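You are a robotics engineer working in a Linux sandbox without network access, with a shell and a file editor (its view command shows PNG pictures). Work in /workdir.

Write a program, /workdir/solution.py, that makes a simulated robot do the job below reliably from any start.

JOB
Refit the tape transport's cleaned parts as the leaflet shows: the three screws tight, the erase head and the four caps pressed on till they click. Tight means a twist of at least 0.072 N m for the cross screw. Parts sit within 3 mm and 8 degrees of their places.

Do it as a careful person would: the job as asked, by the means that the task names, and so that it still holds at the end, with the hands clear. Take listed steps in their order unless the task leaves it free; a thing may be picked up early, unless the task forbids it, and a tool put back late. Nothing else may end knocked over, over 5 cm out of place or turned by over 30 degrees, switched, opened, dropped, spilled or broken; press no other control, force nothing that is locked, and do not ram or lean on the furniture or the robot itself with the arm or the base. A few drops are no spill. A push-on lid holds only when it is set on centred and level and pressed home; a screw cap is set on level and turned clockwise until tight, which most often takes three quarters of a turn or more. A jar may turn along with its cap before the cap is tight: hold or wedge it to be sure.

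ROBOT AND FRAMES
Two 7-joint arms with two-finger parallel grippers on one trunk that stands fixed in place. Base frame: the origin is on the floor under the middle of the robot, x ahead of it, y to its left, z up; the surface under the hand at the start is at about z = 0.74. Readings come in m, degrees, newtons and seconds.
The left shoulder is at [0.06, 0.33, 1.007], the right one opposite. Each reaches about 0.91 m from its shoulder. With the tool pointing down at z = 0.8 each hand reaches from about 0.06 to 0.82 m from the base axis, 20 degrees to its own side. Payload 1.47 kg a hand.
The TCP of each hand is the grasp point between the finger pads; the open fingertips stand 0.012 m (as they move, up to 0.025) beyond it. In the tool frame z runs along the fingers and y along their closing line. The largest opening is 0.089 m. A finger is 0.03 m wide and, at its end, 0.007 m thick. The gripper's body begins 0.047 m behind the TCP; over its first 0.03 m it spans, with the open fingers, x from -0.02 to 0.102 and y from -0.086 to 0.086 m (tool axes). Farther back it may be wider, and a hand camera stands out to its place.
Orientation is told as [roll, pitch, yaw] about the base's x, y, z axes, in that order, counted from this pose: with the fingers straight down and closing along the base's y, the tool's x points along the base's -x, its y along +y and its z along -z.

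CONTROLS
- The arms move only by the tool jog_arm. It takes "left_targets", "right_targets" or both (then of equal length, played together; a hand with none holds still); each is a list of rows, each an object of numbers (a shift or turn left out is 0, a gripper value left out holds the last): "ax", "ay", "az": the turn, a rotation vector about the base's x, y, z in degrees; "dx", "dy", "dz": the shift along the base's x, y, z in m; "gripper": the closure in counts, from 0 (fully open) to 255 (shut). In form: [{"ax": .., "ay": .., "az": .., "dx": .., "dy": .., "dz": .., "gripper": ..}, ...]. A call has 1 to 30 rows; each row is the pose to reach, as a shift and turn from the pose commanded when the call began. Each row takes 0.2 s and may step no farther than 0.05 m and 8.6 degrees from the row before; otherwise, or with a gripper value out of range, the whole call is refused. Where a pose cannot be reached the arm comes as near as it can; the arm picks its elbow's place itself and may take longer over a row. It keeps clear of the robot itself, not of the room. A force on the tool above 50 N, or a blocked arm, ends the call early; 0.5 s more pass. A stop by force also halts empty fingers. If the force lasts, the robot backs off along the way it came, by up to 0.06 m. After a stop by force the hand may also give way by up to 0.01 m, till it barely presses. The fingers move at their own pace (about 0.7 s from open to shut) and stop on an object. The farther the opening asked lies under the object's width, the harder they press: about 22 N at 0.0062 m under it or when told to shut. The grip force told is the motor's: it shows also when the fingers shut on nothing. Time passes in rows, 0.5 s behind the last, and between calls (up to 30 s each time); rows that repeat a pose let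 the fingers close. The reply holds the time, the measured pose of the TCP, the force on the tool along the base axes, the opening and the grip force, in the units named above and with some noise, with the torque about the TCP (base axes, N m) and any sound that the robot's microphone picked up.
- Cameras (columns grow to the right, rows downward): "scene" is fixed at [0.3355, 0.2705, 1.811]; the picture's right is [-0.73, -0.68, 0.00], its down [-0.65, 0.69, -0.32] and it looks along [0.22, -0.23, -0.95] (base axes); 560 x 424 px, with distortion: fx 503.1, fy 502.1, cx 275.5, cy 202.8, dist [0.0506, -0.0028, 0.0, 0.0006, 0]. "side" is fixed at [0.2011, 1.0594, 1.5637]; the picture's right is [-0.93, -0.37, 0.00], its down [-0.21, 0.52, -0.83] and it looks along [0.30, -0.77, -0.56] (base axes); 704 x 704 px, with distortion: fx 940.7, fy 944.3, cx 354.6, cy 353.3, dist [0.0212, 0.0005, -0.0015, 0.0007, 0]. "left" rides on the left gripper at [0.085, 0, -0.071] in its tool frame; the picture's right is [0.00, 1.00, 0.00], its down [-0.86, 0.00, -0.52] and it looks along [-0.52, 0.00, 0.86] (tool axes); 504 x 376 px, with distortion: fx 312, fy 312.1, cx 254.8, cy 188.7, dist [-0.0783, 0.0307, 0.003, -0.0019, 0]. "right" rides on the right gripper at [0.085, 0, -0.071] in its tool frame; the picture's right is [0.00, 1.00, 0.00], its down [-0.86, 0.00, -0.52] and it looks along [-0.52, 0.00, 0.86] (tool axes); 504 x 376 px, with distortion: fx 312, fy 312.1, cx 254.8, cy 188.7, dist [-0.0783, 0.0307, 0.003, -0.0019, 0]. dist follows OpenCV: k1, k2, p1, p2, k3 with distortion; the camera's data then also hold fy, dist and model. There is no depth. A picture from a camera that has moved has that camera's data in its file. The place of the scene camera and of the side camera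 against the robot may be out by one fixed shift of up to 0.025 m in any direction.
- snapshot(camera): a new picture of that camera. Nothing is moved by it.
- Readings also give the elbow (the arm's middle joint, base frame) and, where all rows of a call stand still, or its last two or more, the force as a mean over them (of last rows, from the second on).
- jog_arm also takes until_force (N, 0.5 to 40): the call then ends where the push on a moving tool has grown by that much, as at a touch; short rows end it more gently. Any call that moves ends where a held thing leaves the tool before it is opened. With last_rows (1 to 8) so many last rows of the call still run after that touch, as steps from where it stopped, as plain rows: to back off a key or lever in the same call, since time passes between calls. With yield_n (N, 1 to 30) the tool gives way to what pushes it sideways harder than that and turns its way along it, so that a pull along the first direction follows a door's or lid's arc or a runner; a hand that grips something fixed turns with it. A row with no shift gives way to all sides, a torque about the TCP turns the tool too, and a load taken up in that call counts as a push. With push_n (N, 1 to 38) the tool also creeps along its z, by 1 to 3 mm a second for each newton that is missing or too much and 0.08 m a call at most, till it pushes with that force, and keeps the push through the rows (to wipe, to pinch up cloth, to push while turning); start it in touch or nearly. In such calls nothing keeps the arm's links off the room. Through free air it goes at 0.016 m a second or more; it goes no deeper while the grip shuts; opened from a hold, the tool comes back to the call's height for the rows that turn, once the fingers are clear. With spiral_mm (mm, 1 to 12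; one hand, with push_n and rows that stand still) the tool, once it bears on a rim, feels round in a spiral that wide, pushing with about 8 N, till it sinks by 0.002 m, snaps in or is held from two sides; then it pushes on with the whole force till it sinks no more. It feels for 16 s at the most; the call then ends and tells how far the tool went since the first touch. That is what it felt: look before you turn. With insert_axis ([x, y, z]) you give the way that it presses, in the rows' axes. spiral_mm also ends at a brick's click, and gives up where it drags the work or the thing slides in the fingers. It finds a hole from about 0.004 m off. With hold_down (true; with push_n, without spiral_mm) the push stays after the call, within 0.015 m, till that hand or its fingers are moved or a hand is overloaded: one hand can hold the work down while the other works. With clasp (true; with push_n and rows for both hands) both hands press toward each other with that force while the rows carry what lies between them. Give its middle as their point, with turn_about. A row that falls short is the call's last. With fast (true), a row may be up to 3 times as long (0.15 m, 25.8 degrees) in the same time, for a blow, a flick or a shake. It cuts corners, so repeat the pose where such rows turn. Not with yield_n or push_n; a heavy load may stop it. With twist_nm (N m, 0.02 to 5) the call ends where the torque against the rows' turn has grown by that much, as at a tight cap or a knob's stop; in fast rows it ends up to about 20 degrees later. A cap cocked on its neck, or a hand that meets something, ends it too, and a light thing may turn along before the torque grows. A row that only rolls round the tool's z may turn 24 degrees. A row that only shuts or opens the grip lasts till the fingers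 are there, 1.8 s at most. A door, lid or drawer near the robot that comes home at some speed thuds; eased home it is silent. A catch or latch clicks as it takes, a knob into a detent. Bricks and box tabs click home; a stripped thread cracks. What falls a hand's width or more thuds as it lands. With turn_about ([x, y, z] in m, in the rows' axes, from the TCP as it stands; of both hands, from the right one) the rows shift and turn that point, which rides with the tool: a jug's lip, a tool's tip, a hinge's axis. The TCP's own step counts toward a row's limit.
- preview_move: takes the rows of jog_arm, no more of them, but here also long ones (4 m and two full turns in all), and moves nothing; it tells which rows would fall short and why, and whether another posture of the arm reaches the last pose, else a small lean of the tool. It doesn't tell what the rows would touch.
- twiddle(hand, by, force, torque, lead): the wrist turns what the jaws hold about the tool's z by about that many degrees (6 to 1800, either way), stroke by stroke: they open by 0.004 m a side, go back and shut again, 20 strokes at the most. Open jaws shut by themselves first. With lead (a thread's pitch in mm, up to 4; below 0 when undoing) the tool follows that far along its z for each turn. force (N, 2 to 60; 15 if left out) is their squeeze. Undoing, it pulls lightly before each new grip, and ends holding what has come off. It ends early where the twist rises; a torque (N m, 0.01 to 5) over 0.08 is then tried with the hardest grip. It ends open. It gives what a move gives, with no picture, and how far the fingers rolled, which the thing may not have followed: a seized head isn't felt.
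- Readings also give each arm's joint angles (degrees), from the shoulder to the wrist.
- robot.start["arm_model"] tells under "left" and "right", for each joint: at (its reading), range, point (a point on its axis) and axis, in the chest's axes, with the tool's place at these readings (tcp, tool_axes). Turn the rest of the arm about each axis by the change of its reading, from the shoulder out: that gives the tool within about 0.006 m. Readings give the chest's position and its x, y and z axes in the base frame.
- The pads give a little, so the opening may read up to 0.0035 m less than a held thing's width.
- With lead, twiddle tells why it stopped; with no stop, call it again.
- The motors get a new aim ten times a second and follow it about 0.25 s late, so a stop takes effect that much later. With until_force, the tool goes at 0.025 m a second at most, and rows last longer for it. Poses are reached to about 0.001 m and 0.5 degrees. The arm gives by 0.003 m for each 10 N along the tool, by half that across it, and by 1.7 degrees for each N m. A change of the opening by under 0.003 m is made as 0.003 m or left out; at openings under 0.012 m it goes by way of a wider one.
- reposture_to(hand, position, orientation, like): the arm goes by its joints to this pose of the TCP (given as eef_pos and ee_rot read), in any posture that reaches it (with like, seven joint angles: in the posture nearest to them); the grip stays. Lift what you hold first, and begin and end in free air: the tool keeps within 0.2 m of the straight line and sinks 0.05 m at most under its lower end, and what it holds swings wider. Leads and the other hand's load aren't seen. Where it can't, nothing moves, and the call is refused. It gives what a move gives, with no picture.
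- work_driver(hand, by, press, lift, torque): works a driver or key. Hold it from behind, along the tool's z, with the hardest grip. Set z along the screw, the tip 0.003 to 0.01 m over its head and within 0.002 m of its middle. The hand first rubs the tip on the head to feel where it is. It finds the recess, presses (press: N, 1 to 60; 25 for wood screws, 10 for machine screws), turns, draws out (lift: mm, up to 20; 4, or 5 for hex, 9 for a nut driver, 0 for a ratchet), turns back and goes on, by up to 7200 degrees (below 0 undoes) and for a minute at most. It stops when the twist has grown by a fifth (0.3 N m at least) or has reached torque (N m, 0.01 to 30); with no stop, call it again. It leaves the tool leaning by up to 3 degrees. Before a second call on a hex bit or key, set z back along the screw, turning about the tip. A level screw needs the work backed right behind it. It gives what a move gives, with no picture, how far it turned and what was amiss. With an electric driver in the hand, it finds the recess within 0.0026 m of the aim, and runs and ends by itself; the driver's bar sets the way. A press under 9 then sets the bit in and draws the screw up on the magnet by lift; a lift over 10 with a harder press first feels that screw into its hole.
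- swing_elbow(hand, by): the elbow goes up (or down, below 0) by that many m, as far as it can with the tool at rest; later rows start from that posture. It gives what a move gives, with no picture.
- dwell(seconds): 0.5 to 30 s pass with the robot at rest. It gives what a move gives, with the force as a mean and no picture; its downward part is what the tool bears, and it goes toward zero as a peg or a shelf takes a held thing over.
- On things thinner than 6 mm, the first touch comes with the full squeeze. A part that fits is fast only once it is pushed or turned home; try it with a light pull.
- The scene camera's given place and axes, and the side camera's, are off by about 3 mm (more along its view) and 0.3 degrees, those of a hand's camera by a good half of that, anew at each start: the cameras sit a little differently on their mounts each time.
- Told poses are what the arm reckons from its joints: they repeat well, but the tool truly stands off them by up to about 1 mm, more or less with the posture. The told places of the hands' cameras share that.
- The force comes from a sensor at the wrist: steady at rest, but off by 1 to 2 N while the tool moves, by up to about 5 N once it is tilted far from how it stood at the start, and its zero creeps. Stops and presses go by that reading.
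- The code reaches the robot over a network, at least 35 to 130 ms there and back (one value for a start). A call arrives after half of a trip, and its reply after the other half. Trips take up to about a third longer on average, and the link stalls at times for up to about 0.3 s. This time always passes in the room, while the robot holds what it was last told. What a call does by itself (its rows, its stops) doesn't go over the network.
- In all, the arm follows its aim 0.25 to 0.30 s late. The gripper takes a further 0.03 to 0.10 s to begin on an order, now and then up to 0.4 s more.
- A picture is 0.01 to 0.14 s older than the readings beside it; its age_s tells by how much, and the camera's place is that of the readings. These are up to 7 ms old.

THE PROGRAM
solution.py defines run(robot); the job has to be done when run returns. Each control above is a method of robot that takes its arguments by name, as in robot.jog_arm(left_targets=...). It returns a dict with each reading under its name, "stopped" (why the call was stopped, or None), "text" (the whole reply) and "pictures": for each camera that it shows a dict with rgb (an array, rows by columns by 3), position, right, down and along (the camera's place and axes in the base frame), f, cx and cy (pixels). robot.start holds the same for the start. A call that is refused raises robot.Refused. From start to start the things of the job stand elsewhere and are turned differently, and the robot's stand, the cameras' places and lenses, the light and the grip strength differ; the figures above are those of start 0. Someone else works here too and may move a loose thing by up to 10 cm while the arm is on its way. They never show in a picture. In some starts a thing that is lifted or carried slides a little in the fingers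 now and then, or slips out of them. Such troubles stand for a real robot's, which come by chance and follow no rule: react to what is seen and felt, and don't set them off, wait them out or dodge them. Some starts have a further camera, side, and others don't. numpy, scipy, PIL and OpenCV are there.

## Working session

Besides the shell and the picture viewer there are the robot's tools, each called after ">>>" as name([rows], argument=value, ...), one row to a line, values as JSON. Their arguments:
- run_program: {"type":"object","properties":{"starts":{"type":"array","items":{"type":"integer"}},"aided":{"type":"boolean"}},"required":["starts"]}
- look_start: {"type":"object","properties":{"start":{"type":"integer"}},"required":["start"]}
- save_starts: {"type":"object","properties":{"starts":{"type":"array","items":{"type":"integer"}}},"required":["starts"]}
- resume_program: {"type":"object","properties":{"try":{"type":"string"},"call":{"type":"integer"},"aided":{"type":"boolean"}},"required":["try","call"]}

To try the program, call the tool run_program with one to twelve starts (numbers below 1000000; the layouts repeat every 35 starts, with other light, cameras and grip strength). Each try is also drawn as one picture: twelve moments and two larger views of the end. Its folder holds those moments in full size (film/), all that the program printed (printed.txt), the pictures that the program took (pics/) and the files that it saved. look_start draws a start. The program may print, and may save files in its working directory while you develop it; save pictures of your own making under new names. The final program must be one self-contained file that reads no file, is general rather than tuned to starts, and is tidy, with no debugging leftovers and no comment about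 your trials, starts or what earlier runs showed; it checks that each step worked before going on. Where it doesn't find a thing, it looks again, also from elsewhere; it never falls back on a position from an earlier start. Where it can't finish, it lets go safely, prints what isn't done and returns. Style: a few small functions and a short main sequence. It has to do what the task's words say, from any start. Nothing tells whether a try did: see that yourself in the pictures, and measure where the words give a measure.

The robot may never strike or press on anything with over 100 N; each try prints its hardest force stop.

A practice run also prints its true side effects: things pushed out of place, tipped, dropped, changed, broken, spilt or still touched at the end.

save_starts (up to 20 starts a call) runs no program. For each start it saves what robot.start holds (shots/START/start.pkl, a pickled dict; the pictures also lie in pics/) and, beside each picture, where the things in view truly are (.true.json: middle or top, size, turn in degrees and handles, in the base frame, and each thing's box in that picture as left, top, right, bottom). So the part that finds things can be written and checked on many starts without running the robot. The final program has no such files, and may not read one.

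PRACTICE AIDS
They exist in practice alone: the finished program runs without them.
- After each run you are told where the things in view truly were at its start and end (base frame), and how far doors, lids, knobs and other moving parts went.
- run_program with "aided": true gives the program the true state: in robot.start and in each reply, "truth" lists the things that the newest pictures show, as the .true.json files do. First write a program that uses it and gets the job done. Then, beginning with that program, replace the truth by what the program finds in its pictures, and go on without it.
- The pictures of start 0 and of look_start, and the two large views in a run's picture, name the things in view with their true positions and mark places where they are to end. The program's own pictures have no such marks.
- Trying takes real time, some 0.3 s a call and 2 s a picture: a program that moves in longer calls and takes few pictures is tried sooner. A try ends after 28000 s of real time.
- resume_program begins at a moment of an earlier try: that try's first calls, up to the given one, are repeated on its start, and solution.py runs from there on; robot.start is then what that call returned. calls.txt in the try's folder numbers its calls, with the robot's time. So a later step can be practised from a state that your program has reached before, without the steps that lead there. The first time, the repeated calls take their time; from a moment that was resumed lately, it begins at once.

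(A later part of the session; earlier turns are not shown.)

```bash
cd /workdir; cat src/50_skills.py
```

```text
# ---------------------------------------------------------------- looking around

def set_up(robot):
    """Brings both arms to an easy posture, measures their cameras and finds the mat."""
    arms, views = (Arm(robot, "left"), Arm(robot, "right")), []
    for arm in arms:
        arm.go(at(450, 330 * arm.sign, 1030) @ DOWN, FULL, step=0.045)
        arm.reposture(at(580, 330 * arm.sign, 1030) @ facing(0))
        arm.go(arm.aim)
        views.append(arm.calibrate())
        arm.go(arm.parking, step=0.045)
    bench = Bench(find_mat(views), arms)
    for arm, other in zip(arms, arms[::-1]):
        arm.bench, arm.other = bench, other
    return bench


def survey(bench):
    """Looks the whole table over, from slightly other places each time, and notes what lies where."""
    views, stray = [], bench.chance.uniform(-15, 15, 2)
    for arm in sorted(bench.arms, key=lambda arm: apart(arm.aim, arm.parking) < 0.02):
        for x, z, tilt, stations in ((-45, 182, 0, (400, 240, 80)), (80, 165, 22, (80, 240, 400))):
            for y in stations:
                pose = bench.mat @ at(x + stray[0], y * arm.sign + stray[1], z) @ facing(0, tilt)
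                while not np.isfinite(arm.effort(pose, 1)):
                    pose = shift((arm.parking - pose)[:3, 3] * [0.05, 0.05, 0]) @ pose
                arm.travel(pose, FULL)
                views.append(arm.look())
    bench.mat = fit_mat(bench.mat, views)
    take_stock(bench, views)


def close_look(bench, spot):
    """Two views of a spot from close by."""
    choices = np.array(list(itertools.product((0.145, 0.17, 0.2, 0.24), (20, 0, 38, 55), range(0, 360, 20))))
    middles = np.array([shift(spot) @ facing(yaw, tilt) @ shift(-CAMERA[:3, 3] - distance * CAMERA[:3, 2])
                        for distance, tilt, yaw in choices])
    pairs, room = middles[:, None] @ np.array([at(0, -40, 0), at(0, 40, 0)]), Room(bench)
    rays = spot + unit(apply(pairs, CAMERA[:3, 3]) - spot)[:, :, None] * np.linspace(0.02, 0.07, 12)[:, None]
    cost = (room.strain(raised(pairs, -12), FULL).max(2) + change_of_hands(bench) + 3 * (room.relief.clearance(rays) < 0).sum(1)
            + choices[:, 0] / 0.02 + abs(choices[:, 1] - 20) / 15 + bench.chance.random(len(choices)) / 2
            + [angle(middles[:, :3, 0], arm.aim[:3, 0]) / 90 for arm in bench.arms])
    side, best = cheapest(cost, "place to be looked at")
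    arm, views = bench.arms[side], []
    for pose in sorted(pairs[best], key=lambda pose: apart(pose, arm.aim)):
        arm.travel(pose, FULL)
        views.append(arm.look())
    return views


def inspect(bench, kind, spot):
    """Looks closely for a part at a spot; what is seen replaces what was noted there."""
    seen = [(view, bench.evidence(view)) for view in close_look(bench, spot)]
    bench.loose = [thing for thing in bench.loose if thing.kind is not kind or np.linalg.norm(thing.middle - spot) > 0.006]
    for (view, odds), (shape, pose) in itertools.product(seen, bench.others()):
        blank_out(odds, view, shape.solids, pose)
    part = recognise(kind, spot, seen, bench.relief().widened(-1))
    bench.loose += [part] if part else []
    return part


def locate(bench, kind):
    """A loose part of a kind, seen from close by just now."""
    for _ in range(3):
        for spot in bench.chance.permutation([thing.middle for thing in bench.loose if thing.kind is kind]):
            if part := inspect(bench, kind, spot):
                return part
        while bench.hints.get(kind):
            if part := inspect(bench, kind, bench.hints[kind].pop(0)):
                return part
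        survey(bench)
    raise Trouble(f"no {kind.name} is to be seen")


def sight_chassis(bench, views, screens=(), base=None):
    """Corrects the place of the chassis, and of one part on it, by views in which more things stand in the way."""
    for view in views:
        view.screens += list(screens)
    plain = [copy.copy(view) for view in views]
    for view in plain:
        view.screens = view.screens + bench.assembly()[1:]
    pose, agreement = best_fit(CHASSIS, around(bench.chassis, 2), plain, leeway((2, 2, 0.3), (0.05, 0.05, 1)), (4, 3, 2, 1.5, 1, 0.8))
    if agreement.mean() < 0.25:
        raise Trouble("the chassis is not where it was")
    bench.chassis = pose
    if base:
        part = bench.fitted[base]
        part.pose = inverse(pose) @ fit(part.shape, pose @ part.pose, views, leeway((0.4, 0.4, 0.02), (0.02, 0.02, 2)), (2, 1.5, 1, 0.8))[0]


def sight_load(arm, view):
    """How the held part sits in the hand, as a view shows it; its distance from the camera is taken as known."""
    guess, closing = arm.pose @ arm.held.pose, arm.pose[:3, 1]
    ray, pivot = unit(apply(guess, arm.held.shape.middle) - view.eye), shift(apply(arm.pose, fingertip(arm.width) * Z * 0.8))
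    axes = np.array([np.cross(closing, ray), closing, ray])
    guesses = around(guess, 2.5, axes[:1]) + [pivot @ turn(closing, pitch) @ inverse(pivot) @ guess for pitch in (-12, 12)]
    slack = leeway((1, 0.5, 0.06), 0, axes.T) + leeway(0, (0.5, 2, 1), arm.pose)
    pose, agreement = best_fit(arm.held.shape, guesses, [view], slack, (3, 2, 1.5, 1, 1, 0.8))
    if agreement.mean() < 0.2:
        raise Trouble(f"the {arm.held.kind.name} does not sit in the fingers as it was taken")
    return inverse(arm.pose) @ pose


# ---------------------------------------------------------------- handling

ATTEMPTS = 7


def take(arm, held, width, name):
    """Shuts the fingers on a part of known width."""
    arm.grip(0)
    if not -0.0036 < arm.width - width < 0.0022:
        arm.grip(max(width, arm.width) + OPEN_BY)
        raise Trouble(f"the fingers did not find the {name}")
    arm.held = held


def let_go(arm):
    arm.held = None
    arm.grip(max(arm.width + RELEASE_BY, 0.013))


def lift(arm, millimetres):
    arm.move(between(arm.aim, raised(arm.aim, millimetres), 0.012))


def pick(part, arm, tool, held, width, opening):
    arm.travel(raised(tool, 36), opening)
    if not arm.touch(raised(tool, 4), 5, 0.004):
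        arm.touch(raised(tool, -0.7), 3)
    error = (inverse(arm.pose) @ tool)[:3, 3]
    if np.linalg.norm(error) > 0.0025:
        raise Trouble(f"the fingers met something beside the {part.kind.name}")
    take(arm, Thing(part.kind, shift(error * [1, 0, 1]) @ held.pose), width, part.kind.name)
    arm.bench.loose.remove(part)
    lift(arm, 36)


def lay_down(arm, pose):
    """Sets the held part down at a pose."""
    tool, kind = pose @ inverse(arm.held.pose), arm.held.kind
    arm.travel(raised(tool, 14))
    arm.touch(raised(tool, -3), 4, 0.002)
    let_go(arm)
    arm.bench.loose.append(Thing(kind, kind.levelled(pose)))
    lift(arm, 30)


def insert(arm, seat, symmetry):
    """Puts the held part over its post or into its hole; where it lands on the rim, looks and tries again."""
    bench = arm.bench
    arm.travel(raised(bench.home(seat) @ symmetry @ inverse(arm.held.pose), seat.entry + 9))
    for attempt in range(9):
        view = arm.look()
        grip = sight_load(arm, view)
        sight_chassis(bench, [view], [(arm.held.shape, arm.pose @ grip)], seat.base)
        tool = bench.home(seat) @ symmetry @ inverse(grip)
        if apart(grip, arm.held.pose) > 0.005:
            arm.held.pose = grip
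            arm.travel(raised(tool, seat.entry + 9))
            continue
        tool = at(*bench.chance.normal(size=2) * 0.15 * attempt, 0) @ tool
        arm.align(raised(tool, seat.entry + 2.5), grip[:3, 3])
        force = seat.force * (1 + 0.5 * attempt * seat.clicks)
        if not arm.touch(raised(tool, seat.entry - 5), force) or seat.clicks:
            arm.touch(raised(tool, seat.drop - 2 - 5 * seat.clicks), max(force, 5) + 6 * seat.clicks, 0.002)
        short = (arm.pose - tool)[2, 3] / MM
        if short < seat.entry - 3.5:
            let_go(arm)
            return lift(arm, 24)
        ray, too_high = (grip - arm.mount)[:3, 3], short - np.clip(short, seat.entry - 1.5, seat.entry)
        arm.held.pose = shift(-ray * too_high * MM / (arm.pose[2, :3] @ ray)) @ grip
        arm.go(raised(tool, seat.entry + 6))
    raise Trouble(f"the {seat.name} does not go in")


def press(bench, seat):
    """Presses on a part with the shut fingers."""
    tools = nose_down(apply(bench.home(seat), seat.kind.shape.corners[:, 2].max() * Z), 0)
    turning = [angle(tools[:, :3, 0], arm.aim[:3, 0]) / 90 for arm in bench.arms]
    side, best = cheapest(Room(bench).strain(raised(tools, 2), 0) + change_of_hands(bench) + turning, seat.name)
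    arm, tool = bench.arms[side], tools[best]
    arm.travel(raised(tool, seat.entry + 8), 0)
    arm.touch(tool, 5, 0.002)
    arm.touch(raised(tool, -14), 32)
    lift(arm, 24)


def sight_seat(bench, seat):
    """Where a part that was put on its seat is now, and how far it stands too high and aside, in mm."""
    shape = seat.kind.shape
    views = close_look(bench, apply(bench.home(seat), shape.middle))
    sight_chassis(bench, views, base=seat.base)
    home, play = bench.home(seat), 3 if seat.base else 0.3
    for view in views:
        view.screens += [(part.shape, bench.chassis @ part.pose) for other, part in bench.fitted.items() if other is not seat]
    guesses = [raised(home, height) for height in np.arange(0, seat.entry, 3)]
    pose, agreement = best_fit(shape, guesses, views, leeway((0.6, 0.6, 2), (play, play, 3)), (3, 2, 1.5, 1, 1, 0.8))
    if agreement.mean() < 0.25:
        raise Trouble(f"the {seat.name} is not on its seat")
    marks = shape.middle + np.outer([-0.017, 0.017] if seat.kind.fold < 3 else [0], X)
    errors = (apply(pose, marks) - apply(home, marks)) / MM
    return pose, errors[:, 2].mean(), np.hypot(*errors[:, :2].T).max()


def recover(bench):
    """After a trouble: backs off, lays down what is held, and looks at everything anew."""
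    for arm in bench.arms:
        if arm.held and arm.width < 0.002:
            arm.held = None
        if arm.aim[2, 3] < 0.87:
            arm.go(at_least(arm.aim, 0.87), step=0.012)
        if arm.held:
            room, kind = Room(bench), arm.held.kind
            poses = np.array(room.resting_places(kind, arm.aim[:3, 3], kind.rests + [facing(0) @ arm.held.pose]))[:, None] @ kind.turns
            cost = room.strain(raised(poses @ inverse(arm.held.pose), 2), arm.width + RELEASE_BY)[bench.arms.index(arm)]
            cost += 9 * (np.min([abs(poses[..., 2, :3] - rest[2, :3]).sum(-1) for rest in kind.rests], axis=0) > 0.1)
            lay_down(arm, poses[cheapest(cost, "table")])
    survey(bench)


def carry(bench, part, goals, whim):
    """Makes one move of a part toward a goal; gives the stop that it came to."""
    move = plan(bench, part, goals, whim)
    pick(part, *move[:5])
    if isinstance(move.stop, Seat):
        insert(move.arm, move.stop, move.turn)
    else:
        lay_down(move.arm, move.stop @ move.turn)
    return move.stop


def bring(bench, part, seat, whim):
    """Carries a part to its seat, changing grips on the way if need be; one that stands on its head is tipped over first."""
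    kind = seat.kind
    for _ in range(5):
        goals = [seat]
        if (part.pose @ kind.turns)[:, 2, 2].max() < -0.9:
            slants = [turn(Y, slant) @ turn(Z, yaw) for slant in (97.5, 112.5) for yaw in (0, 90)[:1 + (kind.fold < 3)]]
            goals = Room(bench, part).resting_places(kind, part.middle, slants)
        stop = carry(bench, part, goals, whim)
        if stop is seat:
            return
        if isinstance(stop, Seat):
            bench.loose.append(part := Thing(kind, sight_seat(bench, stop)[0]))
        else:
            part = inspect(bench, kind, bench.loose[-1].middle) or locate(bench, kind)
    raise Trouble(f"the {kind.name} cannot be turned the right way up")


def refit(bench, seat):
    """Fits one part, and checks that it sits right."""
    part, last = None, None
    for attempt in range(ATTEMPTS):
        try:
            clicks = sum(arm.clicks for arm in bench.arms)
            bring(bench, part or locate(bench, seat.kind), seat, attempt / 2)
            bench.fitted[seat] = Thing(seat.kind, seat.pose)
            for _ in range(2 * seat.clicks):
                if sum(arm.clicks for arm in bench.arms) == clicks:
                    press(bench, seat)
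            pose, height, aside = sight_seat(bench, seat)
            if abs(height) < 1.5 and aside < (0.8 + 0.2 * attempt if seat.kind.fold < 3 else 2):
                bench.fitted[seat].pose = inverse(bench.chassis) @ raised(pose, -height)
                return
            del bench.fitted[seat]
            part, last = Thing(seat.kind, seat.kind.levelled(pose)), f"the {seat.name} sits askew"
            bench.loose.append(part)
        except Trouble as trouble:
            bench.fitted.pop(seat, None)
            part, last = None, trouble
            recover(bench)
    raise Trouble(last)
```

```bash
cd /workdir; cat src/60_driver.py src/70_main.py
```

```text
# ---------------------------------------------------------------- the screwdriver

RAILS = at(-90.7, -380.3, 6.6) @ turn(Z, 90.25) @ turn(Y, 86.9)
DRIVING_REACH, TIGHT = 0.673, 0.12


def across_handle(station):
    """The driver in a hand that holds it from the side, so many mm from its tip."""
    return at(station, 0, 15) @ turn(Y, -90)


def end_meeting(sign):
    """A handover between a hand that holds the driver from the side and one behind it: tool poses and holds by arm."""
    beside, behind = at(480, 30 * sign, 970) @ turn(X, -30 * sign) @ facing(90 * sign), at(0, 0, 178) @ DOWN @ turn(Z, 90 * sign)
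    return {sign: (beside, across_handle(125)), -sign: (beside @ across_handle(125) @ inverse(behind), behind)}


def side_meeting():
    """A handover between two hands that face each other across the handle."""
    right = at(450, 0, 970) @ turn(X, 90) @ facing(0)
    return {-1: (right, across_handle(170)), 1: (right @ at(45, 0, 30) @ turn(X, 180), across_handle(125))}


def meetings_for(worker):
    """The handovers that take the driver from the right hand, which lifts it, into a hold from behind."""
    return [end_meeting(-1)] if worker.sign > 0 else [side_meeting(), end_meeting(1)]


def sight_driver(arm, view, lengthwise=2.0):
    """How the driver sits in the hand, as its blade shows; its place along the blade is known to so many mm."""
    guess, view = arm.pose @ arm.held.pose, copy.copy(view)
    view.screens = view.screens + [(HANDLE, guess @ at(0, 0, 2))]
    lever = apply(guess, BLADE.middle) - arm.pose[:3, 3]
    slack = leeway((0.5, 0.5, lengthwise), 0, guess) + leeway(0, (0.5, 2, 0.5), arm.pose, lever)
    guesses = [arm.pose @ turn(Y, pitch) @ arm.held.pose for pitch in (0, -1.5, 1.5, -3, 3)]
    pose, agreement = best_fit(BLADE, guesses, [view], slack, (4, 3, 2, 1.5, 1, 1))
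    if agreement.mean() < 0.2:
        raise Trouble("the screwdriver does not sit in the fingers as it was taken")
    return inverse(arm.pose) @ pose


def hand_over(bench, meeting):
    giver = next(arm for arm in bench.arms if arm.held)
    taker, (station, hold), (target, new_hold) = giver.other, meeting[giver.sign], meeting[-giver.sign]
    giver.travel(station @ hold @ inverse(giver.held.pose))
    target = giver.pose @ sight_driver(giver, giver.look()) @ inverse(station @ hold) @ target
    taker.travel(target @ at(0, 0, -70), 0.05)
    try:
        if taker.touch(target, 5, 0.005):
            raise Trouble("the hand met the screwdriver too early")
        take(taker, Thing(SCREWDRIVER, new_hold), 0.0315, "screwdriver")
        giver.held = None
        giver.grip(0.05)
    finally:
        free = giver if taker.held else taker
        free.go(free.aim @ at(0, 0, -70))
        free.park()


def stow_driver(bench, passed):
    """Passes the driver back the way it came and lays it between its rails."""
    while passed:
        hand_over(bench, passed[-1])
        passed.pop()
    arm, home = bench.arms[1], bench.mat @ RAILS
    arm.travel(raised(home @ inverse(arm.held.pose), 60))
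    arm.held.pose = sight_driver(arm, arm.look())
    lay_down(arm, home)


def over_screw(arm, head, tip, roll=-140):
    """The tool's pose with the driver's tip on a screw's head, leaning no more than the arm's reach asks."""
    outward = unit((head - arm.shoulder) * [1, 1, 0])
    for lean in range(15):
        tool = shift(head) @ turn(np.cross(outward, Z), lean) @ facing(arm.bearing(head)) @ turn(Z, roll) @ shift(-tip)
        if np.isfinite(arm.effort(raised(tool, 16), 1)):
            return tool
    raise Trouble("a screw is out of reach")


def roll(arm, degrees, step, **options):
    """Rolls the tool about its own axis; gives how far it got, and whether the twist stopped it."""
    before, axis, count = arm.pose, arm.aim[:3, 2], int(np.ceil(abs(degrees) / step))
    rows = [row_of(np.r_[0, 0, 0, axis * np.radians(degrees) * (i + 1) / count]) for i in range(count)]
    stopped = arm.call("jog_arm", **{f"{arm.side}_targets": rows}, **options)
    arm.aim = arm.pose if stopped or options else arm.aim @ turn(Z, degrees)
    return (swing(before[:3, 0], arm.pose[:3, 0], axis) + 20) % 360 - 20, bool(stopped)


def gauge(arm):
    """Measures how far the driver's tip stands out, by a light touch on the plate of the chassis."""
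    spot, tip = apply(arm.bench.chassis, at(22, 28, 0.2)[:3, 3]), arm.held.pose[:3, 3]
    above, tool = over_screw(arm, spot + 0.06 * Z, tip), over_screw(arm, spot, tip)
    arm.travel(above)
    arm.move(between(arm.aim, raised(tool, 18), 0.02))
    if not arm.touch(raised(tool, -15), 3, 0.002):
        raise Trouble("the screwdriver's tip meets nothing")
    arm.held.pose = shift(Z * (apply(arm.pose, tip) - spot)[2]) @ arm.held.pose
    arm.move(between(arm.aim, above, 0.02))


def stroke(arm, head, tip, degrees, step, push):
    """Sets the driver into a screw, turns it clockwise and comes back; gives what roll() gives, and the tip's depth."""
    tool = over_screw(arm, head, tip)
    arm.align(tool @ at(0, 0, -2.5), tip, 0.0008)
    arm.touch(tool @ at(0, 0, 9), 4)
    log("touch", (head - apply(arm.pose, tip)) / MM)  # dev
    turned, stopped = roll(arm, degrees, step, push_n=push, twist_nm=TIGHT)
    depth = (head - apply(arm.pose, tip))[2]
    log("end", (head - apply(arm.pose, tip)) / MM)  # dev
    arm.move([arm.aim @ at(0, 0, -8)])
    roll(arm, -turned, 24)
    return turned, stopped, depth


def tighten(arm, seat):
    """Drives a screw that stands in its hole till the twist shows that it is tight."""
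    bench, total = arm.bench, 0
    head, tip = apply(bench.home(seat), 0.0193 * Z), arm.held.pose[:3, 3]
    arm.travel(over_screw(arm, head + 0.032 * Z, tip))
    arm.go(raised(over_screw(arm, head, tip), 20))
    view = arm.look()
    arm.held.pose = sight_driver(arm, view, 0.1)
    sight_chassis(bench, [view], [(DRIVER, arm.pose @ arm.held.pose)])
    head, tip = apply(bench.chassis @ seat.pose, 0.0193 * Z), arm.held.pose[:3, 3]
    for _ in range(8):
        turned, stopped, depth = stroke(arm, head - Z * min(total / 360, 4) * 0.0007, tip, *((270, 24, 7) if total < 1000 else (180, 9, 11)))
        total += turned
        if stopped and total > 900:
            break
    finish(arm, head - 0.0029 * Z, tip, seat)
    arm.go(over_screw(arm, head + 0.032 * Z, tip))


def finish(arm, head, tip, seat):
    stroke(arm, head, tip, 90, 6, 11)
    if seat is SCREW_SEATS[2]:
        return
    arm.go(over_screw(arm, head + 0.005 * Z, tip, 0))
    try:
        arm.call("work_driver", hand=arm.side, by=270, press=10, lift=4, torque=0.13)
    except arm.robot.Refused as refusal:
        log("REFUSED", refusal)
        arm.call("dwell", seconds=0.5)
    log("end", (head - apply(arm.pose, tip)) / MM)
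    arm.aim = arm.pose
    lift(arm, 12)
    arm.travel(over_screw(arm, head + 0.032 * Z, tip))


def tighten_screws(bench, worker):
    """Fetches the driver, tightens the three screws and puts it back."""
    loose, last = list(SCREW_SEATS), None
    for _ in range(3):
        passed, meetings, right = [], meetings_for(worker), bench.arms[1]
        try:
            driver, hold = locate(bench, SCREWDRIVER), meetings[0][-1][1]
            pick(driver, right, driver.pose @ inverse(hold), Thing(SCREWDRIVER, hold), 0.0315, 0.044)
            for meeting in meetings if loose else []:
                hand_over(bench, meeting)
                passed.append(meeting)
            while loose:
                if len(loose) == 3: gauge(worker)
                tighten(worker, loose[0])
                loose.pop(0)
            return stow_driver(bench, passed)
        except Trouble as trouble:
            last = trouble
            if any(arm.held and arm.width > 0.02 for arm in bench.arms):
                stow_driver(bench, passed)
            recover(bench)
    raise Trouble(last)


# ---------------------------------------------------------------- moving the chassis

def in_the_way(bench, points, shifts, margins):
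    """For each shift of the chassis, which points it would come nearer to than their margins."""
    places = apply(inverse(bench.chassis), points - shifts[:, None, None] * np.linspace(0, 1, 12)[:, None, None])
    gaps = (abs(places[..., :2]) - [0.12, 0.085]).max(-1)
    return gaps.min(1) < np.minimum(margins, gaps[:, 0] - MM)


def crowded_parts(bench, shifts):
    middles = np.reshape([apply(part.pose, part.shape.middle) for part in bench.loose], (-1, 3))
    return in_the_way(bench, middles, shifts, [min(part.shape.radius, 0.03) + 0.015 for part in bench.loose])


def choose_worker(bench):
    """The arm that is to drive the screws, and the shift of the chassis that brings them into its reach."""
    holes = apply(bench.chassis, [seat.pose[:3, 3] for seat in SCREW_SEATS])
    shifts = np.array([[x, y, 0] for x in range(-150, 1, 5) for y in range(-150, 151, 5)]) * MM
    lengths = np.linalg.norm(shifts, axis=1)
    spans = np.array([np.linalg.norm((holes + shifts[:, None] - arm.shoulder)[..., :2], axis=2).max(1) for arm in bench.arms])
    cost = (lengths > 0) + lengths / 0.03 + (np.maximum(spans - DRIVING_REACH, 0) / 0.015) ** 2
    cost += 50 * in_the_way(bench, apply(bench.mat, HOLDERS.corners[::5]), shifts, 0.015).any(1)
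    cost += crowded_parts(bench, shifts) @ [6 if part.kind is THRUST_WASHER else 1.5 for part in bench.loose]
    side, best = cheapest(cost + [[0], [0.3]], "screws")
    return bench.arms[side], shifts[best]


def clear_way(bench, way):
    """Sets aside the parts that a shift of the chassis would push."""
    taken = [(CHASSIS, shift(share * way) @ bench.chassis) for share in (0.5, 1)]
    for _ in range(8):
        part = next(itertools.compress(bench.loose, crowded_parts(bench, way[None])[0]), None)
        if part is None:
            return
        if part := inspect(bench, part.kind, part.middle):
            carry(bench, part, Room(bench, part).resting_places(part.kind, part.middle, taken=taken), 0)
    raise Trouble("parts keep lying in the way of the chassis")


def drag(bench, way):
    """Slides the chassis over the mat by its drum."""
    for attempt in range(3):
        goal, spot = bench.chassis[:3, 3] + way, apply(bench.chassis, at(-20, 42, 2.5)[:3, 3])
        clear_way(bench, way)
        sight_chassis(bench, close_look(bench, spot))
        tools = nose_down(apply(bench.chassis, at(-20, 42, 2.5)[:3, 3]), 0.0575)
        cost = Room(bench).strain(tools, 0.07) + [arm.effort(at_least(shift(way) @ tools, 0.865), 1) for arm in bench.arms]
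        side, best = cheapest(cost + abs(tools[:, :3, 0] @ unit(way)), "chassis")
        arm, tool = bench.arms[side], tools[best]
        arm.travel(raised(tool, 40), 0.07)
        arm.touch(tool, 5, 0.004)
        take(arm, None, 0.0575, "drum")
        arm.touch(shift(way) @ tool, 38, 0.004)
        bench.chassis = shift((arm.pose - tool)[:3, 3] * [1, 1, 0]) @ bench.chassis
        arm.grip(0.07)
        lift(arm, 40)
        survey(bench)
        way = (goal - bench.chassis[:3, 3]) * [1, 1, 0]
        if np.linalg.norm(way) < 0.008:
            return
    raise Trouble("the chassis does not slide")


# ---------------------------------------------------------------- the job

def run(robot):
    bench, tight = None, False
    seats = [DRUM_SEAT, AUDIO_SEAT, *SCREW_SEATS]
    try:
        bench = set_up(robot)
        survey(bench)
        origin = bench.chassis[:3, 3]
        worker, way = choose_worker(bench)
        if way.any():
            drag(bench, way)
        for seat in seats:
            refit(bench, seat)
        tighten_screws(bench, worker)
        tight = True
        for seat in LATER_SEATS:
            refit(bench, seat)
        if np.linalg.norm(origin - bench.chassis[:3, 3]) > 0.03:
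            drag(bench, (origin - bench.chassis[:3, 3]) * [1, 1, 0])
    except (Trouble, robot.Refused) as trouble:
        undone = [seat.name for seat in seats + LATER_SEATS if not bench or seat not in bench.fitted]
        print(f"Stopped: {trouble}. Not done: {', '.join(undone + ['tightening the screws'] * (not tight))}.")
    for arm in bench.arms if bench else ():
        arm.park()
```

```bash
cd /workdir; cat src/20_view.py src/22_colour.py src/27_bench.py
```

```text
# ---------------------------------------------------------------- seeing

class View:
    """A picture, the place of its camera, and what stands in the camera's way as (shape, pose)."""

    def __init__(self, picture, pose, screens=()):
        self.pose = pose
        self.lens = np.array([[picture["f"], 0, picture["cx"]], [0, picture["fy"], picture["cy"]], [0, 0, 1]])
        self.dist = np.array(picture["dist"], float)
        self.image = cv2.GaussianBlur(picture["rgb"].astype(np.float32), (0, 0), 0.6)
        self.screens = list(screens)

    @property
    def eye(self):
        return self.pose[:3, 3]

    def project(self, points):
        x, y, depth = np.tensordot(self.pose[:3, :3].T, points - self.eye, (1, -1))
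        x, y = (np.clip(part / np.maximum(depth, 1e-3), -1.5, 1.5) for part in (x, y))
        k1, k2, p1, p2 = self.dist[:4]
        r2 = x * x + y * y
        gain = 1 + k1 * r2 + k2 * r2 * r2 + 2 * p1 * y + 2 * p2 * x
        (fx, _, cx), (_, fy, cy) = self.lens[:2]
        return np.stack([(x * gain + p2 * r2) * fx + cx, (y * gain + p1 * r2) * fy + cy], -1)

    def on_plane(self, pixels, height):
        """Where the rays through pixels meet a level plane."""
        flat = cv2.undistortPoints(np.reshape(pixels, (-1, 1, 2)).astype(float), self.lens, self.dist)[:, 0]
        rays = np.c_[flat, np.ones(len(flat))] @ self.pose[:3, :3].T
        return self.eye + rays * (height - self.eye[2]) / np.minimum(rays[:, 2:], -1e-3)

    def edges_of(self, shape, pose):
        """Indices of a shape's edge points that are in sight."""
        index = shape.edges_seen(apply(inverse(pose), self.eye))
        return index[self.shows(apply(pose, shape.edge_points[index]))]

    def shows(self, points, border=3):
        """Which points lie in the picture and behind none of the screens."""
        pixels = self.project(points)
        free = ((pixels > border) & (pixels < np.array(self.image.shape[1::-1]) - 1 - border)).all(1)
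        for shape, pose in self.screens:
            if free.any():
                back = inverse(pose)
                free[free] = ~shape.hides(apply(back, self.eye), apply(back, points[free]))
        return free


def sample(image, pixels):
    pixels = pixels.astype(np.float32)
    return cv2.remap(image, pixels[..., 0], pixels[..., 1], cv2.INTER_LINEAR, borderMode=cv2.BORDER_REPLICATE)


def match_edges(view, shape, pose, index, spread):
    """For some edge points: the normal in the picture, the pixels to the likeliest edge, and its strength."""
    pixels = view.project(apply(pose, shape.edge_points[index]))
    way = unit(view.project(apply(pose, shape.edge_points[index] + MM * shape.edge_ways[index])) - pixels)
    normal = way[:, ::-1] * [1, -1]
    steps = np.arange(-np.ceil(2.5 * spread) - 1, np.ceil(2.5 * spread) + 1.1, 0.5)
    line = pixels[:, None] + steps[:, None] * normal[:, None]
    colours = sum(sample(view.image, line + side * way[:, None]) for side in (-0.7, 0, 0.7)) / 3
    change = np.sqrt(dot(*[colours[:, 2:] - colours[:, :-2]] * 2))
    before, here, after, steps = change[:, :-2], change[:, 1:-1], change[:, 2:], steps[2:-2]
    strength = here / (here + 4 + colours[:, 2:-2] @ np.full(3, 0.04))
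    merit = strength ** 2 * ((here >= before) & (here >= after)) * np.exp(-0.5 * (steps / spread) ** 2)
    best = np.arange(len(index)), merit.argmax(1)
    refined = 0.25 * (after - before)[best] / np.maximum((2 * here - before - after)[best], 1e-3)
    return normal, steps[best[1]] + np.clip(refined, -0.25, 0.25), strength[best] * (merit[best] > 0)


def fit(shape, pose, views, slack, spreads=(4, 3, 2, 1.5, 1, 1)):
    """Moves a shape till its edges lie on those in the views; slack is the 6 x 6 leeway of the first guess.

    Gives the pose and, for each edge point in sight, how well it agrees, from 0 to 1."""
    start = pose = pose @ shift(shape.middle)
    home, stiffness = shift(-shape.middle), np.linalg.inv(slack @ slack.T)
    for turn_number, spread in enumerate(spreads):
        if turn_number % 3 == 0:
            sights = [(view, index) for view in views if len(index := view.edges_of(shape, pose @ home)) >= 8]
        if not sights:
            return start @ home, np.zeros(1)
        rows, gaps, strengths = [], [], []
        for view, index in sights:
            normal, gap, strength = match_edges(view, shape, pose @ home, index, spread)
            points = shape.edge_points[index] - shape.middle
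            nudged = view.project(np.array([apply(moved(pose, 1e-5 * step), points) for step in np.eye(7, 6)]))
            rows.append(((nudged[:6] - nudged[6]) * normal).sum(2).T / 1e-5)
            gaps.append(gap)
            strengths.append(strength)
        rows, gaps, strengths = np.vstack(rows), np.concatenate(gaps), np.concatenate(strengths)
        step, pull = np.zeros(6), stiffness @ difference(pose, start)
        for _ in range(4):
            weights = strengths ** 2 / (1 + ((gaps - rows @ step) / (0.5 * spread)) ** 2) / spread ** 2
            step = np.linalg.solve((rows.T * weights) @ rows + stiffness, (rows.T * weights) @ gaps + pull)
        pose = moved(pose, step)
    return pose @ home, strengths * np.exp(-0.5 * ((gaps - rows @ step) / 0.7) ** 2)


def best_fit(shape, guesses, views, slack, spreads=(3, 2, 1.5, 1, 1)):
    """The best of the fits from several guesses; the first is kept unless another is clearly better."""
    results = [fit(shape, guess, views, slack, spreads) for guess in guesses]
    return max(results, key=lambda result: result[1].sum() * (1.1 if result is results[0] else 1))


def around(pose, millimetres, axes=(X, Y)):
    """A pose, and the same shifted both ways along each axis."""
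    return [pose] + [shift(sign * millimetres * MM * axis) @ pose for axis in axes for sign in (1, -1)]


def leeway(millimetres, degrees, axes=np.eye(3), lever=np.zeros(3)):
    """The slack of fit(): how far a guess may be off along and about given axes, which lie a lever from its middle."""
    sizes = np.r_[np.ones(3) * millimetres * MM, np.radians(np.ones(3) * degrees)]
    return np.block([[axes[:3, :3], np.cross(axes[:3, :3].T, lever).T], [np.zeros((3, 3)), axes[:3, :3]]]) * sizes


# Log red/green, log blue/green and log green, each against the mat in the same light: mean and spread.
WOOD = np.array([0.39, -0.205, 0.38])
SHADE, SHADOW = np.array([0.02, -0.12, -0.8]), np.array([0.02, -0.1, -0.35])
TINTS = {WHITE: ((0.20, 0.08, 0.78), (0.05, 0.055, 0.25)), BLACK: ((0.20, 0.08, -0.25), (0.06, 0.09, 0.25)),
         STEEL: ((0.19, 0.03, 0.10), (0.06, 0.085, 0.45)), SILVER: ((0.14, 0.20, 0.85), (0.04, 0.06, 0.30)),
         BRASS: ((0.36, -0.66, 0.60), (0.07, 0.20, 0.35)), RED: ((0.93, -0.08, -0.16), (0.12, 0.07, 0.25)),
         BLUE: ((-0.25, 0.51, 0.30), (0.12, 0.10, 0.25)), GREEN: ((-0.08, -0.08, 0.15), (0.10, 0.12, 0.20)),
         ORANGE: ((0.74, -0.36, 0.22), (0.11, 0.22, 0.25)), PLATE: ((0.19, 0.00, 0.65), (0.025, 0.035, 0.35)),
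         NAVY: ((-0.45, 0.60, -0.95), (0.20, 0.18, 0.35))}


def tints(view):
    """Each pixel's colour against that of the mat, with the camera's cast and soft shadows taken out."""
    logs = np.log(view.image + 8)
    tint = np.dstack([logs[..., 0] - logs[..., 1] + 0.11, logs[..., 2] - logs[..., 1] + 0.28, logs[..., 1]])
    for tolerance in (0.14, 0.07):
        rest = tint - (tint[..., :1] > WOOD[0] / 2) * WOOD
        bare = (np.linalg.norm(rest[..., :2], axis=2) < tolerance) & (view.image[..., 1] > 35)
        if bare.any():
            tint[..., :2] -= np.median(rest[bare][::7, :2], axis=0)
    level = np.median(rest[bare][::7, 2]) if bare.any() else 4.4
    light, share = (cv2.GaussianBlur(np.float32(bare * value), (0, 0), 9) for value in (rest[..., 2] - level, 1))
    tint[..., 2] -= level + light / (share + 0.03)
    return tint


def likelihood(tint, mean, spread):
    away = (tint - np.float32(mean)) / np.float32(spread)
    return -0.5 * dot(away, away) - np.float32(np.log(np.prod(spread)))


def colour_odds(view, off_mat, on_plate):
    """For each colour, lit and then shaded, a picture of the log odds that a pixel shows it and not the bare ground."""
    tint, square = tints(view), np.ones((7, 7), np.uint8)
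    blend = np.clip(tint[..., :2] @ WOOD[:2] / (WOOD[:2] @ WOOD[:2]), cv2.erode(off_mat, square), cv2.dilate(off_mat, square))
    bare = np.where(on_plate[..., None], TINTS[PLATE][0], blend[..., None] * WOOD)
    ground = np.logaddexp(likelihood(tint, bare, (0.032, 0.035, 0.2)), likelihood(tint, bare + SHADOW, (0.04, 0.07, 0.3)))
    ground = np.logaddexp(ground, likelihood(tint, bare + 2.5 * SHADOW, (0.13, 0.13, 0.5)) - 1.5)
    mirrored = {STEEL: np.float32(blend[..., None] * WOOD * 0.3)}
    odds = [likelihood(tint - mirrored.get(colour, 0), mean + shaded * SHADE, np.multiply(spread, 1 + 0.4 * shaded))
            for colour, (mean, spread) in TINTS.items() for shaded in (0, 1)]
    odds = np.clip(np.array(odds) - np.maximum(ground, np.max(odds, axis=0) - 4), -2, 3).astype(np.float32)
    lit, shaded = odds[::2], odds[1::2]
    return np.concatenate([np.maximum(lit, shaded - 1.5), np.maximum(shaded, lit - 1.5)])


# ---------------------------------------------------------------- the bench

TABLE_TOP, MAT_TOP, PLATE_TOP = 0.74, 0.7479, 0.7795


class Relief:
    """The heights of all that stands on the table, on a 1 mm grid."""
    CORNER, SIZE = np.array([0.15, -0.95]), (1000, 1800)

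    def __init__(self, heights):
        self.heights = heights

    def cells(self, points):
        return np.clip(np.rint((points[..., :2] - self.CORNER) / MM).astype(np.int32), 0, np.array(self.SIZE, np.int32) - 1)

    def under(self, points):
        cells = self.cells(points)
        return self.heights[cells[..., 0], cells[..., 1]]

    def clearance(self, points):
        """How far the lowest of the points stays above it."""
        return (points[..., 2] - self.under(points)).min(-1)

    def widened(self, radius):
        disc = cv2.getStructuringElement(cv2.MORPH_ELLIPSE if abs(radius) < 10 else cv2.MORPH_RECT, (2 * abs(radius) + 1,) * 2)
        return Relief((cv2.dilate if radius > 0 else cv2.erode)(self.heights, disc))

    def plus(self, items):
        """The relief with more (shape, pose) standing on it."""
        heights = self.heights.copy()
        faces = [corners for shape, pose in items for solid in placed(pose, shape.solids) for corners, _ in solid]
        for corners in faces:
            normal = unit(np.cross(corners[1] - corners[0], corners[2] - corners[1]))
            if normal[2] > 0.1:
                cells = self.cells(corners)
                low, high = cells.min(0), cells.max(0) + 1
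                inside = cv2.fillConvexPoly(np.zeros(high - low, np.uint8), (cells - low)[:, ::-1].copy(), 1)
                x, y = np.ogrid[low[0]:high[0], low[1]:high[1]]
                face = (normal @ corners[0] - normal[:2] @ self.CORNER - (normal[0] * x + normal[1] * y) * MM) / normal[2]
                patch = heights[low[0]:high[0], low[1]:high[1]]
                np.maximum(patch, inside * np.minimum(face, corners[:, 2].max()), out=patch)
        return Relief(heights)


def ground_grid(step, height):
    """Points all over the table, at one height."""
    return np.stack(np.broadcast_arrays(*np.ogrid[0.22:0.96:step, -0.76:0.68:step], height), -1)


def find_mat(views):
    grid = ground_grid(0.004, MAT_TOP)
    votes = np.zeros(grid.shape[:2], np.float32)
    for view in views:
        green = sample(tints(view), view.project(grid))[..., 0] < 0.1
        votes += view.shows(grid.reshape(-1, 3)).reshape(votes.shape) * np.where(green, 1, -1)
    cover = cv2.blur(votes, (215, 70), borderType=cv2.BORDER_CONSTANT)
    if cover.max() < 0.05:
        raise Trouble("the mat is not in sight")
    return fit_mat(shift(grid.reshape(-1, 3)[cover.argmax()]), views)


def fit_mat(guess, views):
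    return fit(MAT, guess, views, leeway((8, 8, 0.05), (0.01, 0.01, 1)), (8, 5, 3, 2, 1.5, 1))[0]


class Bench:
    """What is known of the table: the mat and its holders, the chassis, the loose parts and the fitted ones."""

    def __init__(self, mat, arms=()):
        self.mat, self.arms, self.chassis, self.loose, self.fitted = mat, arms, None, [], {}
        self.hints, self.chance = {}, np.random.default_rng(0)
        table = Relief(np.full(Relief.SIZE, TABLE_TOP, np.float32))
        self.bare = table.plus([(MAT, mat), (HOLDERS, mat), (SURROUNDINGS, mat)])

    def assembly(self):
        """The chassis and the parts fitted to it, as (shape, pose)."""
        if self.chassis is None:
            return []
        return [(CHASSIS, self.chassis)] + [(part.shape, self.chassis @ part.pose) for part in self.fitted.values()]

    def home(self, seat):
        """Where a part belongs."""
        if seat.base:
            return self.chassis @ self.fitted[seat.base].pose @ inverse(seat.base.pose) @ seat.pose
        return self.chassis @ seat.pose

    def missing(self, kind):
        return kind.count - sum(part.kind is kind for part in [*self.loose, *self.fitted.values()])

    def others(self, but=None):
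        return [(thing.shape, thing.pose) for thing in self.loose if thing is not but]

    def relief(self, but=None):
        return self.bare.plus(self.assembly() + self.others(but))

    def evidence(self, view):
        """The colour odds of a view, blanked where it shows the hand, known things or no table."""
        size = view.image.shape[:2]
        pixels = np.indices(size).reshape(2, -1)[::-1].T
        floor = view.on_plane(pixels, TABLE_TOP)
        back = inverse(self.mat)
        blank = (apply(back, floor)[:, 0] < -0.41) | SURROUNDINGS.hides(apply(back, view.eye), apply(back, floor))
        on_plate, covers = np.zeros_like(blank), [(HOLDERS.solids, self.mat)]
        if self.chassis is not None:
            for height in np.linspace(MAT_TOP, PLATE_TOP, 4):
                point = view.eye + (floor - view.eye) * (height - view.eye[2]) / (TABLE_TOP - view.eye[2])
                beyond = (abs(apply(inverse(self.chassis), point)[:, :2]) - [0.12, 0.085]).max(1)
                blank |= beyond < 0.002
            on_plate = beyond < -0.002
            covers += [(CHASSIS.solids[2:], self.chassis)] + [(shape.solids, pose) for shape, pose in self.assembly()[1:]]
        off_mat = np.uint8(~MAT.hides(apply(back, view.eye), apply(back, floor) - 0.001 * Z))
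        odds = colour_odds(view, off_mat.reshape(size), on_plate.reshape(size)) * (on_plate | ~blank).reshape(size)
        for solids, pose in covers + [(shape.solids, pose) for shape, pose in view.screens]:
            blank_out(odds, view, solids, pose)
        return odds


def blank_out(odds, view, solids, pose):
    cover = np.zeros(odds.shape[1:], np.uint8)
    for solid in solids:
        corners = apply(pose, np.vstack([solid[0][0], solid[1][0]]))
        if ((corners - view.eye) @ view.pose[:3, 2]).min() > 0.04:
            cv2.fillConvexPoly(cover, cv2.convexHull(np.int32(np.rint(view.project(corners)))), 1)
    odds[:, cv2.dilate(cover, np.ones((5, 5), np.uint8)) > 0] = 0


# ---------------------------------------------------------------- finding things

def colour_merit(shape, poses, seen, most=2000):
    """For each pose, the log odds of the shape's colours summed over its skin in mm2, and the area in sight."""
    every = 1 + len(shape.skin_points) // most
    points, sizes = apply(poses, shape.skin_points[::every]), every * shape.skin_sizes[::every]
    normals = shape.skin_normals[::every] @ poses[:, :3, :3].transpose(0, 2, 1)
    colours = shape.skin_colours[::every] - 1 + len(TINTS) * (normals[..., 2] < 0.5)
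    merit, area = 0, 1e-6
    for view, odds in seen:
        column, row = np.moveaxis(np.rint(view.project(points)).astype(int), -1, 0)
        inside = (column >= 0) & (column < odds.shape[2]) & (row >= 0) & (row < odds.shape[1])
        values = odds[colours, row * inside, column * inside] * inside
        facing = 1.5 * sizes * np.maximum(dot(normals, unit(view.eye - points)), 0) ** 2 * (values != 0)
        merit, area = merit + (facing * values).sum(1), area + facing.sum(1)
    return merit, area


def laid(shape, rest, places, ground):
    """Poses of a shape that rests on the ground at places given as x, y, yaw and two tilts."""
    poses = np.tile(np.eye(4), (len(places), 1, 1))
    poses[:, :3, :3] = Rotation.from_euler("zxy", places[:, 2:], degrees=True).as_matrix() @ rest[:3, :3]
    poses[:, :2, 3] = places[:, :2] - (poses[:, :3, :3] @ shape.middle)[:, :2]
    poses[:, 2, 3] = -ground.clearance(apply(poses, shape.feet))
    return poses


def settle(shape, rest, spot, yaw, seen, ground, uneven):
    """The place near a spot where a shape lies low and best suits the colours seen."""
    chance = np.random.default_rng(0)
    spread = np.array([0.004 + shape.radius / 4] * 2 + [30] + [20 * uneven] * 2)
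    places = np.array([[*spot[:2], yaw, 0, 0]] * 12)
    for _ in range(8 + 4 * uneven):
        places = np.vstack([places, np.repeat(places, 6, 0) + chance.normal(size=(72, 5)) * spread])
        poses = laid(shape, rest, places, ground)
        merit, area = colour_merit(shape, poses, seen, 280)
        unrest = np.hypot(*places[:, 3:].T) / 400 + apply(poses, shape.middle)[:, 2] / 0.02
        order = np.argsort(area.mean() * unrest - merit)[:12]
        places, spread = places[order], spread * (0.76 if uneven else 0.68)
    return places[:1] if merit[order[0]] > 0.3 * area[order[0]] else None


def recognise(kind, spot, seen, ground):
    """The likeliest way in which a part lies near a spot, or None if it is not there."""
    shape, big, best = kind.shape, bool(kind.shape.radius > 0.05), None
    seen = [pair for pair in seen if pair[0].shows(spot[None], -10 - 100 * big)[0]]
    seen = sorted(seen, key=lambda pair: np.linalg.norm(pair[0].eye - spot))[:3 + 3 * big]
    if not seen:
        return None
    nearby = spot + np.random.default_rng(0).uniform(-1, 1, (300, 3)) * shape.radius
    uneven = bool(not big and np.ptp(ground.under(nearby)) > 0.002)
    for rest, yaw in ((rest, yaw) for rest in kind.rests + kind.leans * uneven for yaw in kind.yaws(rest, 90)):
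        place = settle(shape, rest, spot, yaw, seen, ground, uneven)
        for tilted in range(0 if place is None else 1 + uneven):
            pose = laid(shape, rest, place * [1, 1, 1, tilted, tilted], ground)[0]
            slack = leeway((2, 2, 1.5), 8) if tilted else leeway((3, 3, 0.2), (0.1, 0.1, 10))
            pose, agreement = best_fit(shape, around(pose, 5) if big else [pose], [view for view, _ in seen], slack,
                                       (6, 4, 4) * big + (3, 2, 1.5, 1, 1))
            merit, area = (value[0] for value in colour_merit(shape, pose[None], seen))
            total = (merit + 6 * shape.gap / MM * (agreement - 0.25).sum()) / len(seen) * (0.93 if tilted else 1)
            if agreement.mean() > 0.24 and merit > 0.5 * area and total > (best.merit if best else 0.1 * shape.skin_sizes.sum()):
                best = Thing(kind, kind.levelled(pose), total)
                best.note = agreement.mean(), merit / area, not tilted  # dev
    return best


def hot_spots(kind, seen, ground, count):
    """Where the main colour of a part shows most."""
    shape, grid = kind.shape, ground_grid(0.002, 0.0)
    grid[..., 2] = np.minimum(ground.under(grid), PLATE_TOP) + (0.032 if kind is TRANSPORT else min(shape.radius / 2, 0.01))
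    colour = np.bincount(shape.skin_colours - 1, shape.skin_sizes * np.maximum(shape.skin_normals @ kind.rests[0][2, :3], 0)).argmax()
    total, looks = np.zeros((2, *grid.shape[:2]), np.float32)
    for view, odds in seen:
        columns, rows = np.float32(view.project(grid)).transpose(2, 0, 1)
        values = cv2.remap(odds[colour::len(TINTS)].max(0), columns, rows, cv2.INTER_NEAREST)
        total, looks = total + np.maximum(values, -1), looks + (values != 0)
    heat = cv2.GaussianBlur(total / np.maximum(looks, 1.5), (0, 0), min(shape.radius / 0.008, 8 + 20 * (kind is TRANSPORT)))
    for _ in range(count):
        spot = grid.reshape(-1, 3)[heat.argmax()]
        if heat.max() < 0.1:
            return
        heat[np.linalg.norm(grid[..., :2] - spot[:2], axis=2) < 1.1 * shape.radius] = 0
        yield spot


def find_all(wanted, seen, ground):
    """Finds parts of the wanted kinds, the plainest first, and blanks them out of what was seen."""
    def support(thing):
        return colour_merit(thing.shape, thing.pose[None], seen)[0][0]

    candidates = [recognise(kind, spot, seen, ground) for kind in dict.fromkeys(wanted)
                  for spot in hot_spots(kind, seen, ground, 2 * wanted.count(kind) + 1)]
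    found = []
    for thing, first in [(thing, support(thing)) for thing in sorted(filter(None, candidates), key=lambda thing: -thing.merit)]:
        if sum(other.kind is thing.kind for other in found) < wanted.count(thing.kind) and support(thing) > 0.6 * first > 0:
            found.append(thing)
            for view, odds in seen:
                blank_out(odds, view, thing.shape.solids, thing.pose)
    return found


def take_stock(bench, views):
    """Finds the chassis and all loose parts anew."""
    bench.chassis, bench.loose = None, []
    found = find_all([TRANSPORT], [(view, bench.evidence(view)) for view in views], bench.bare)
    if not found:
        raise Trouble("the chassis is not in sight")
    bench.chassis = found[0].pose
    seen, ground = [(view, bench.evidence(view)) for view in views], bench.relief().widened(-1)
    for kinds in (LOOSE_KINDS[:-1], LOOSE_KINDS, LOOSE_KINDS):
        bench.loose += find_all([kind for kind in kinds for _ in range(bench.missing(kind))], seen, ground)
    bench.hints = {kind: list(hot_spots(kind, seen, ground, 3 + bench.missing(kind))) for kind in LOOSE_KINDS if bench.missing(kind)}
```

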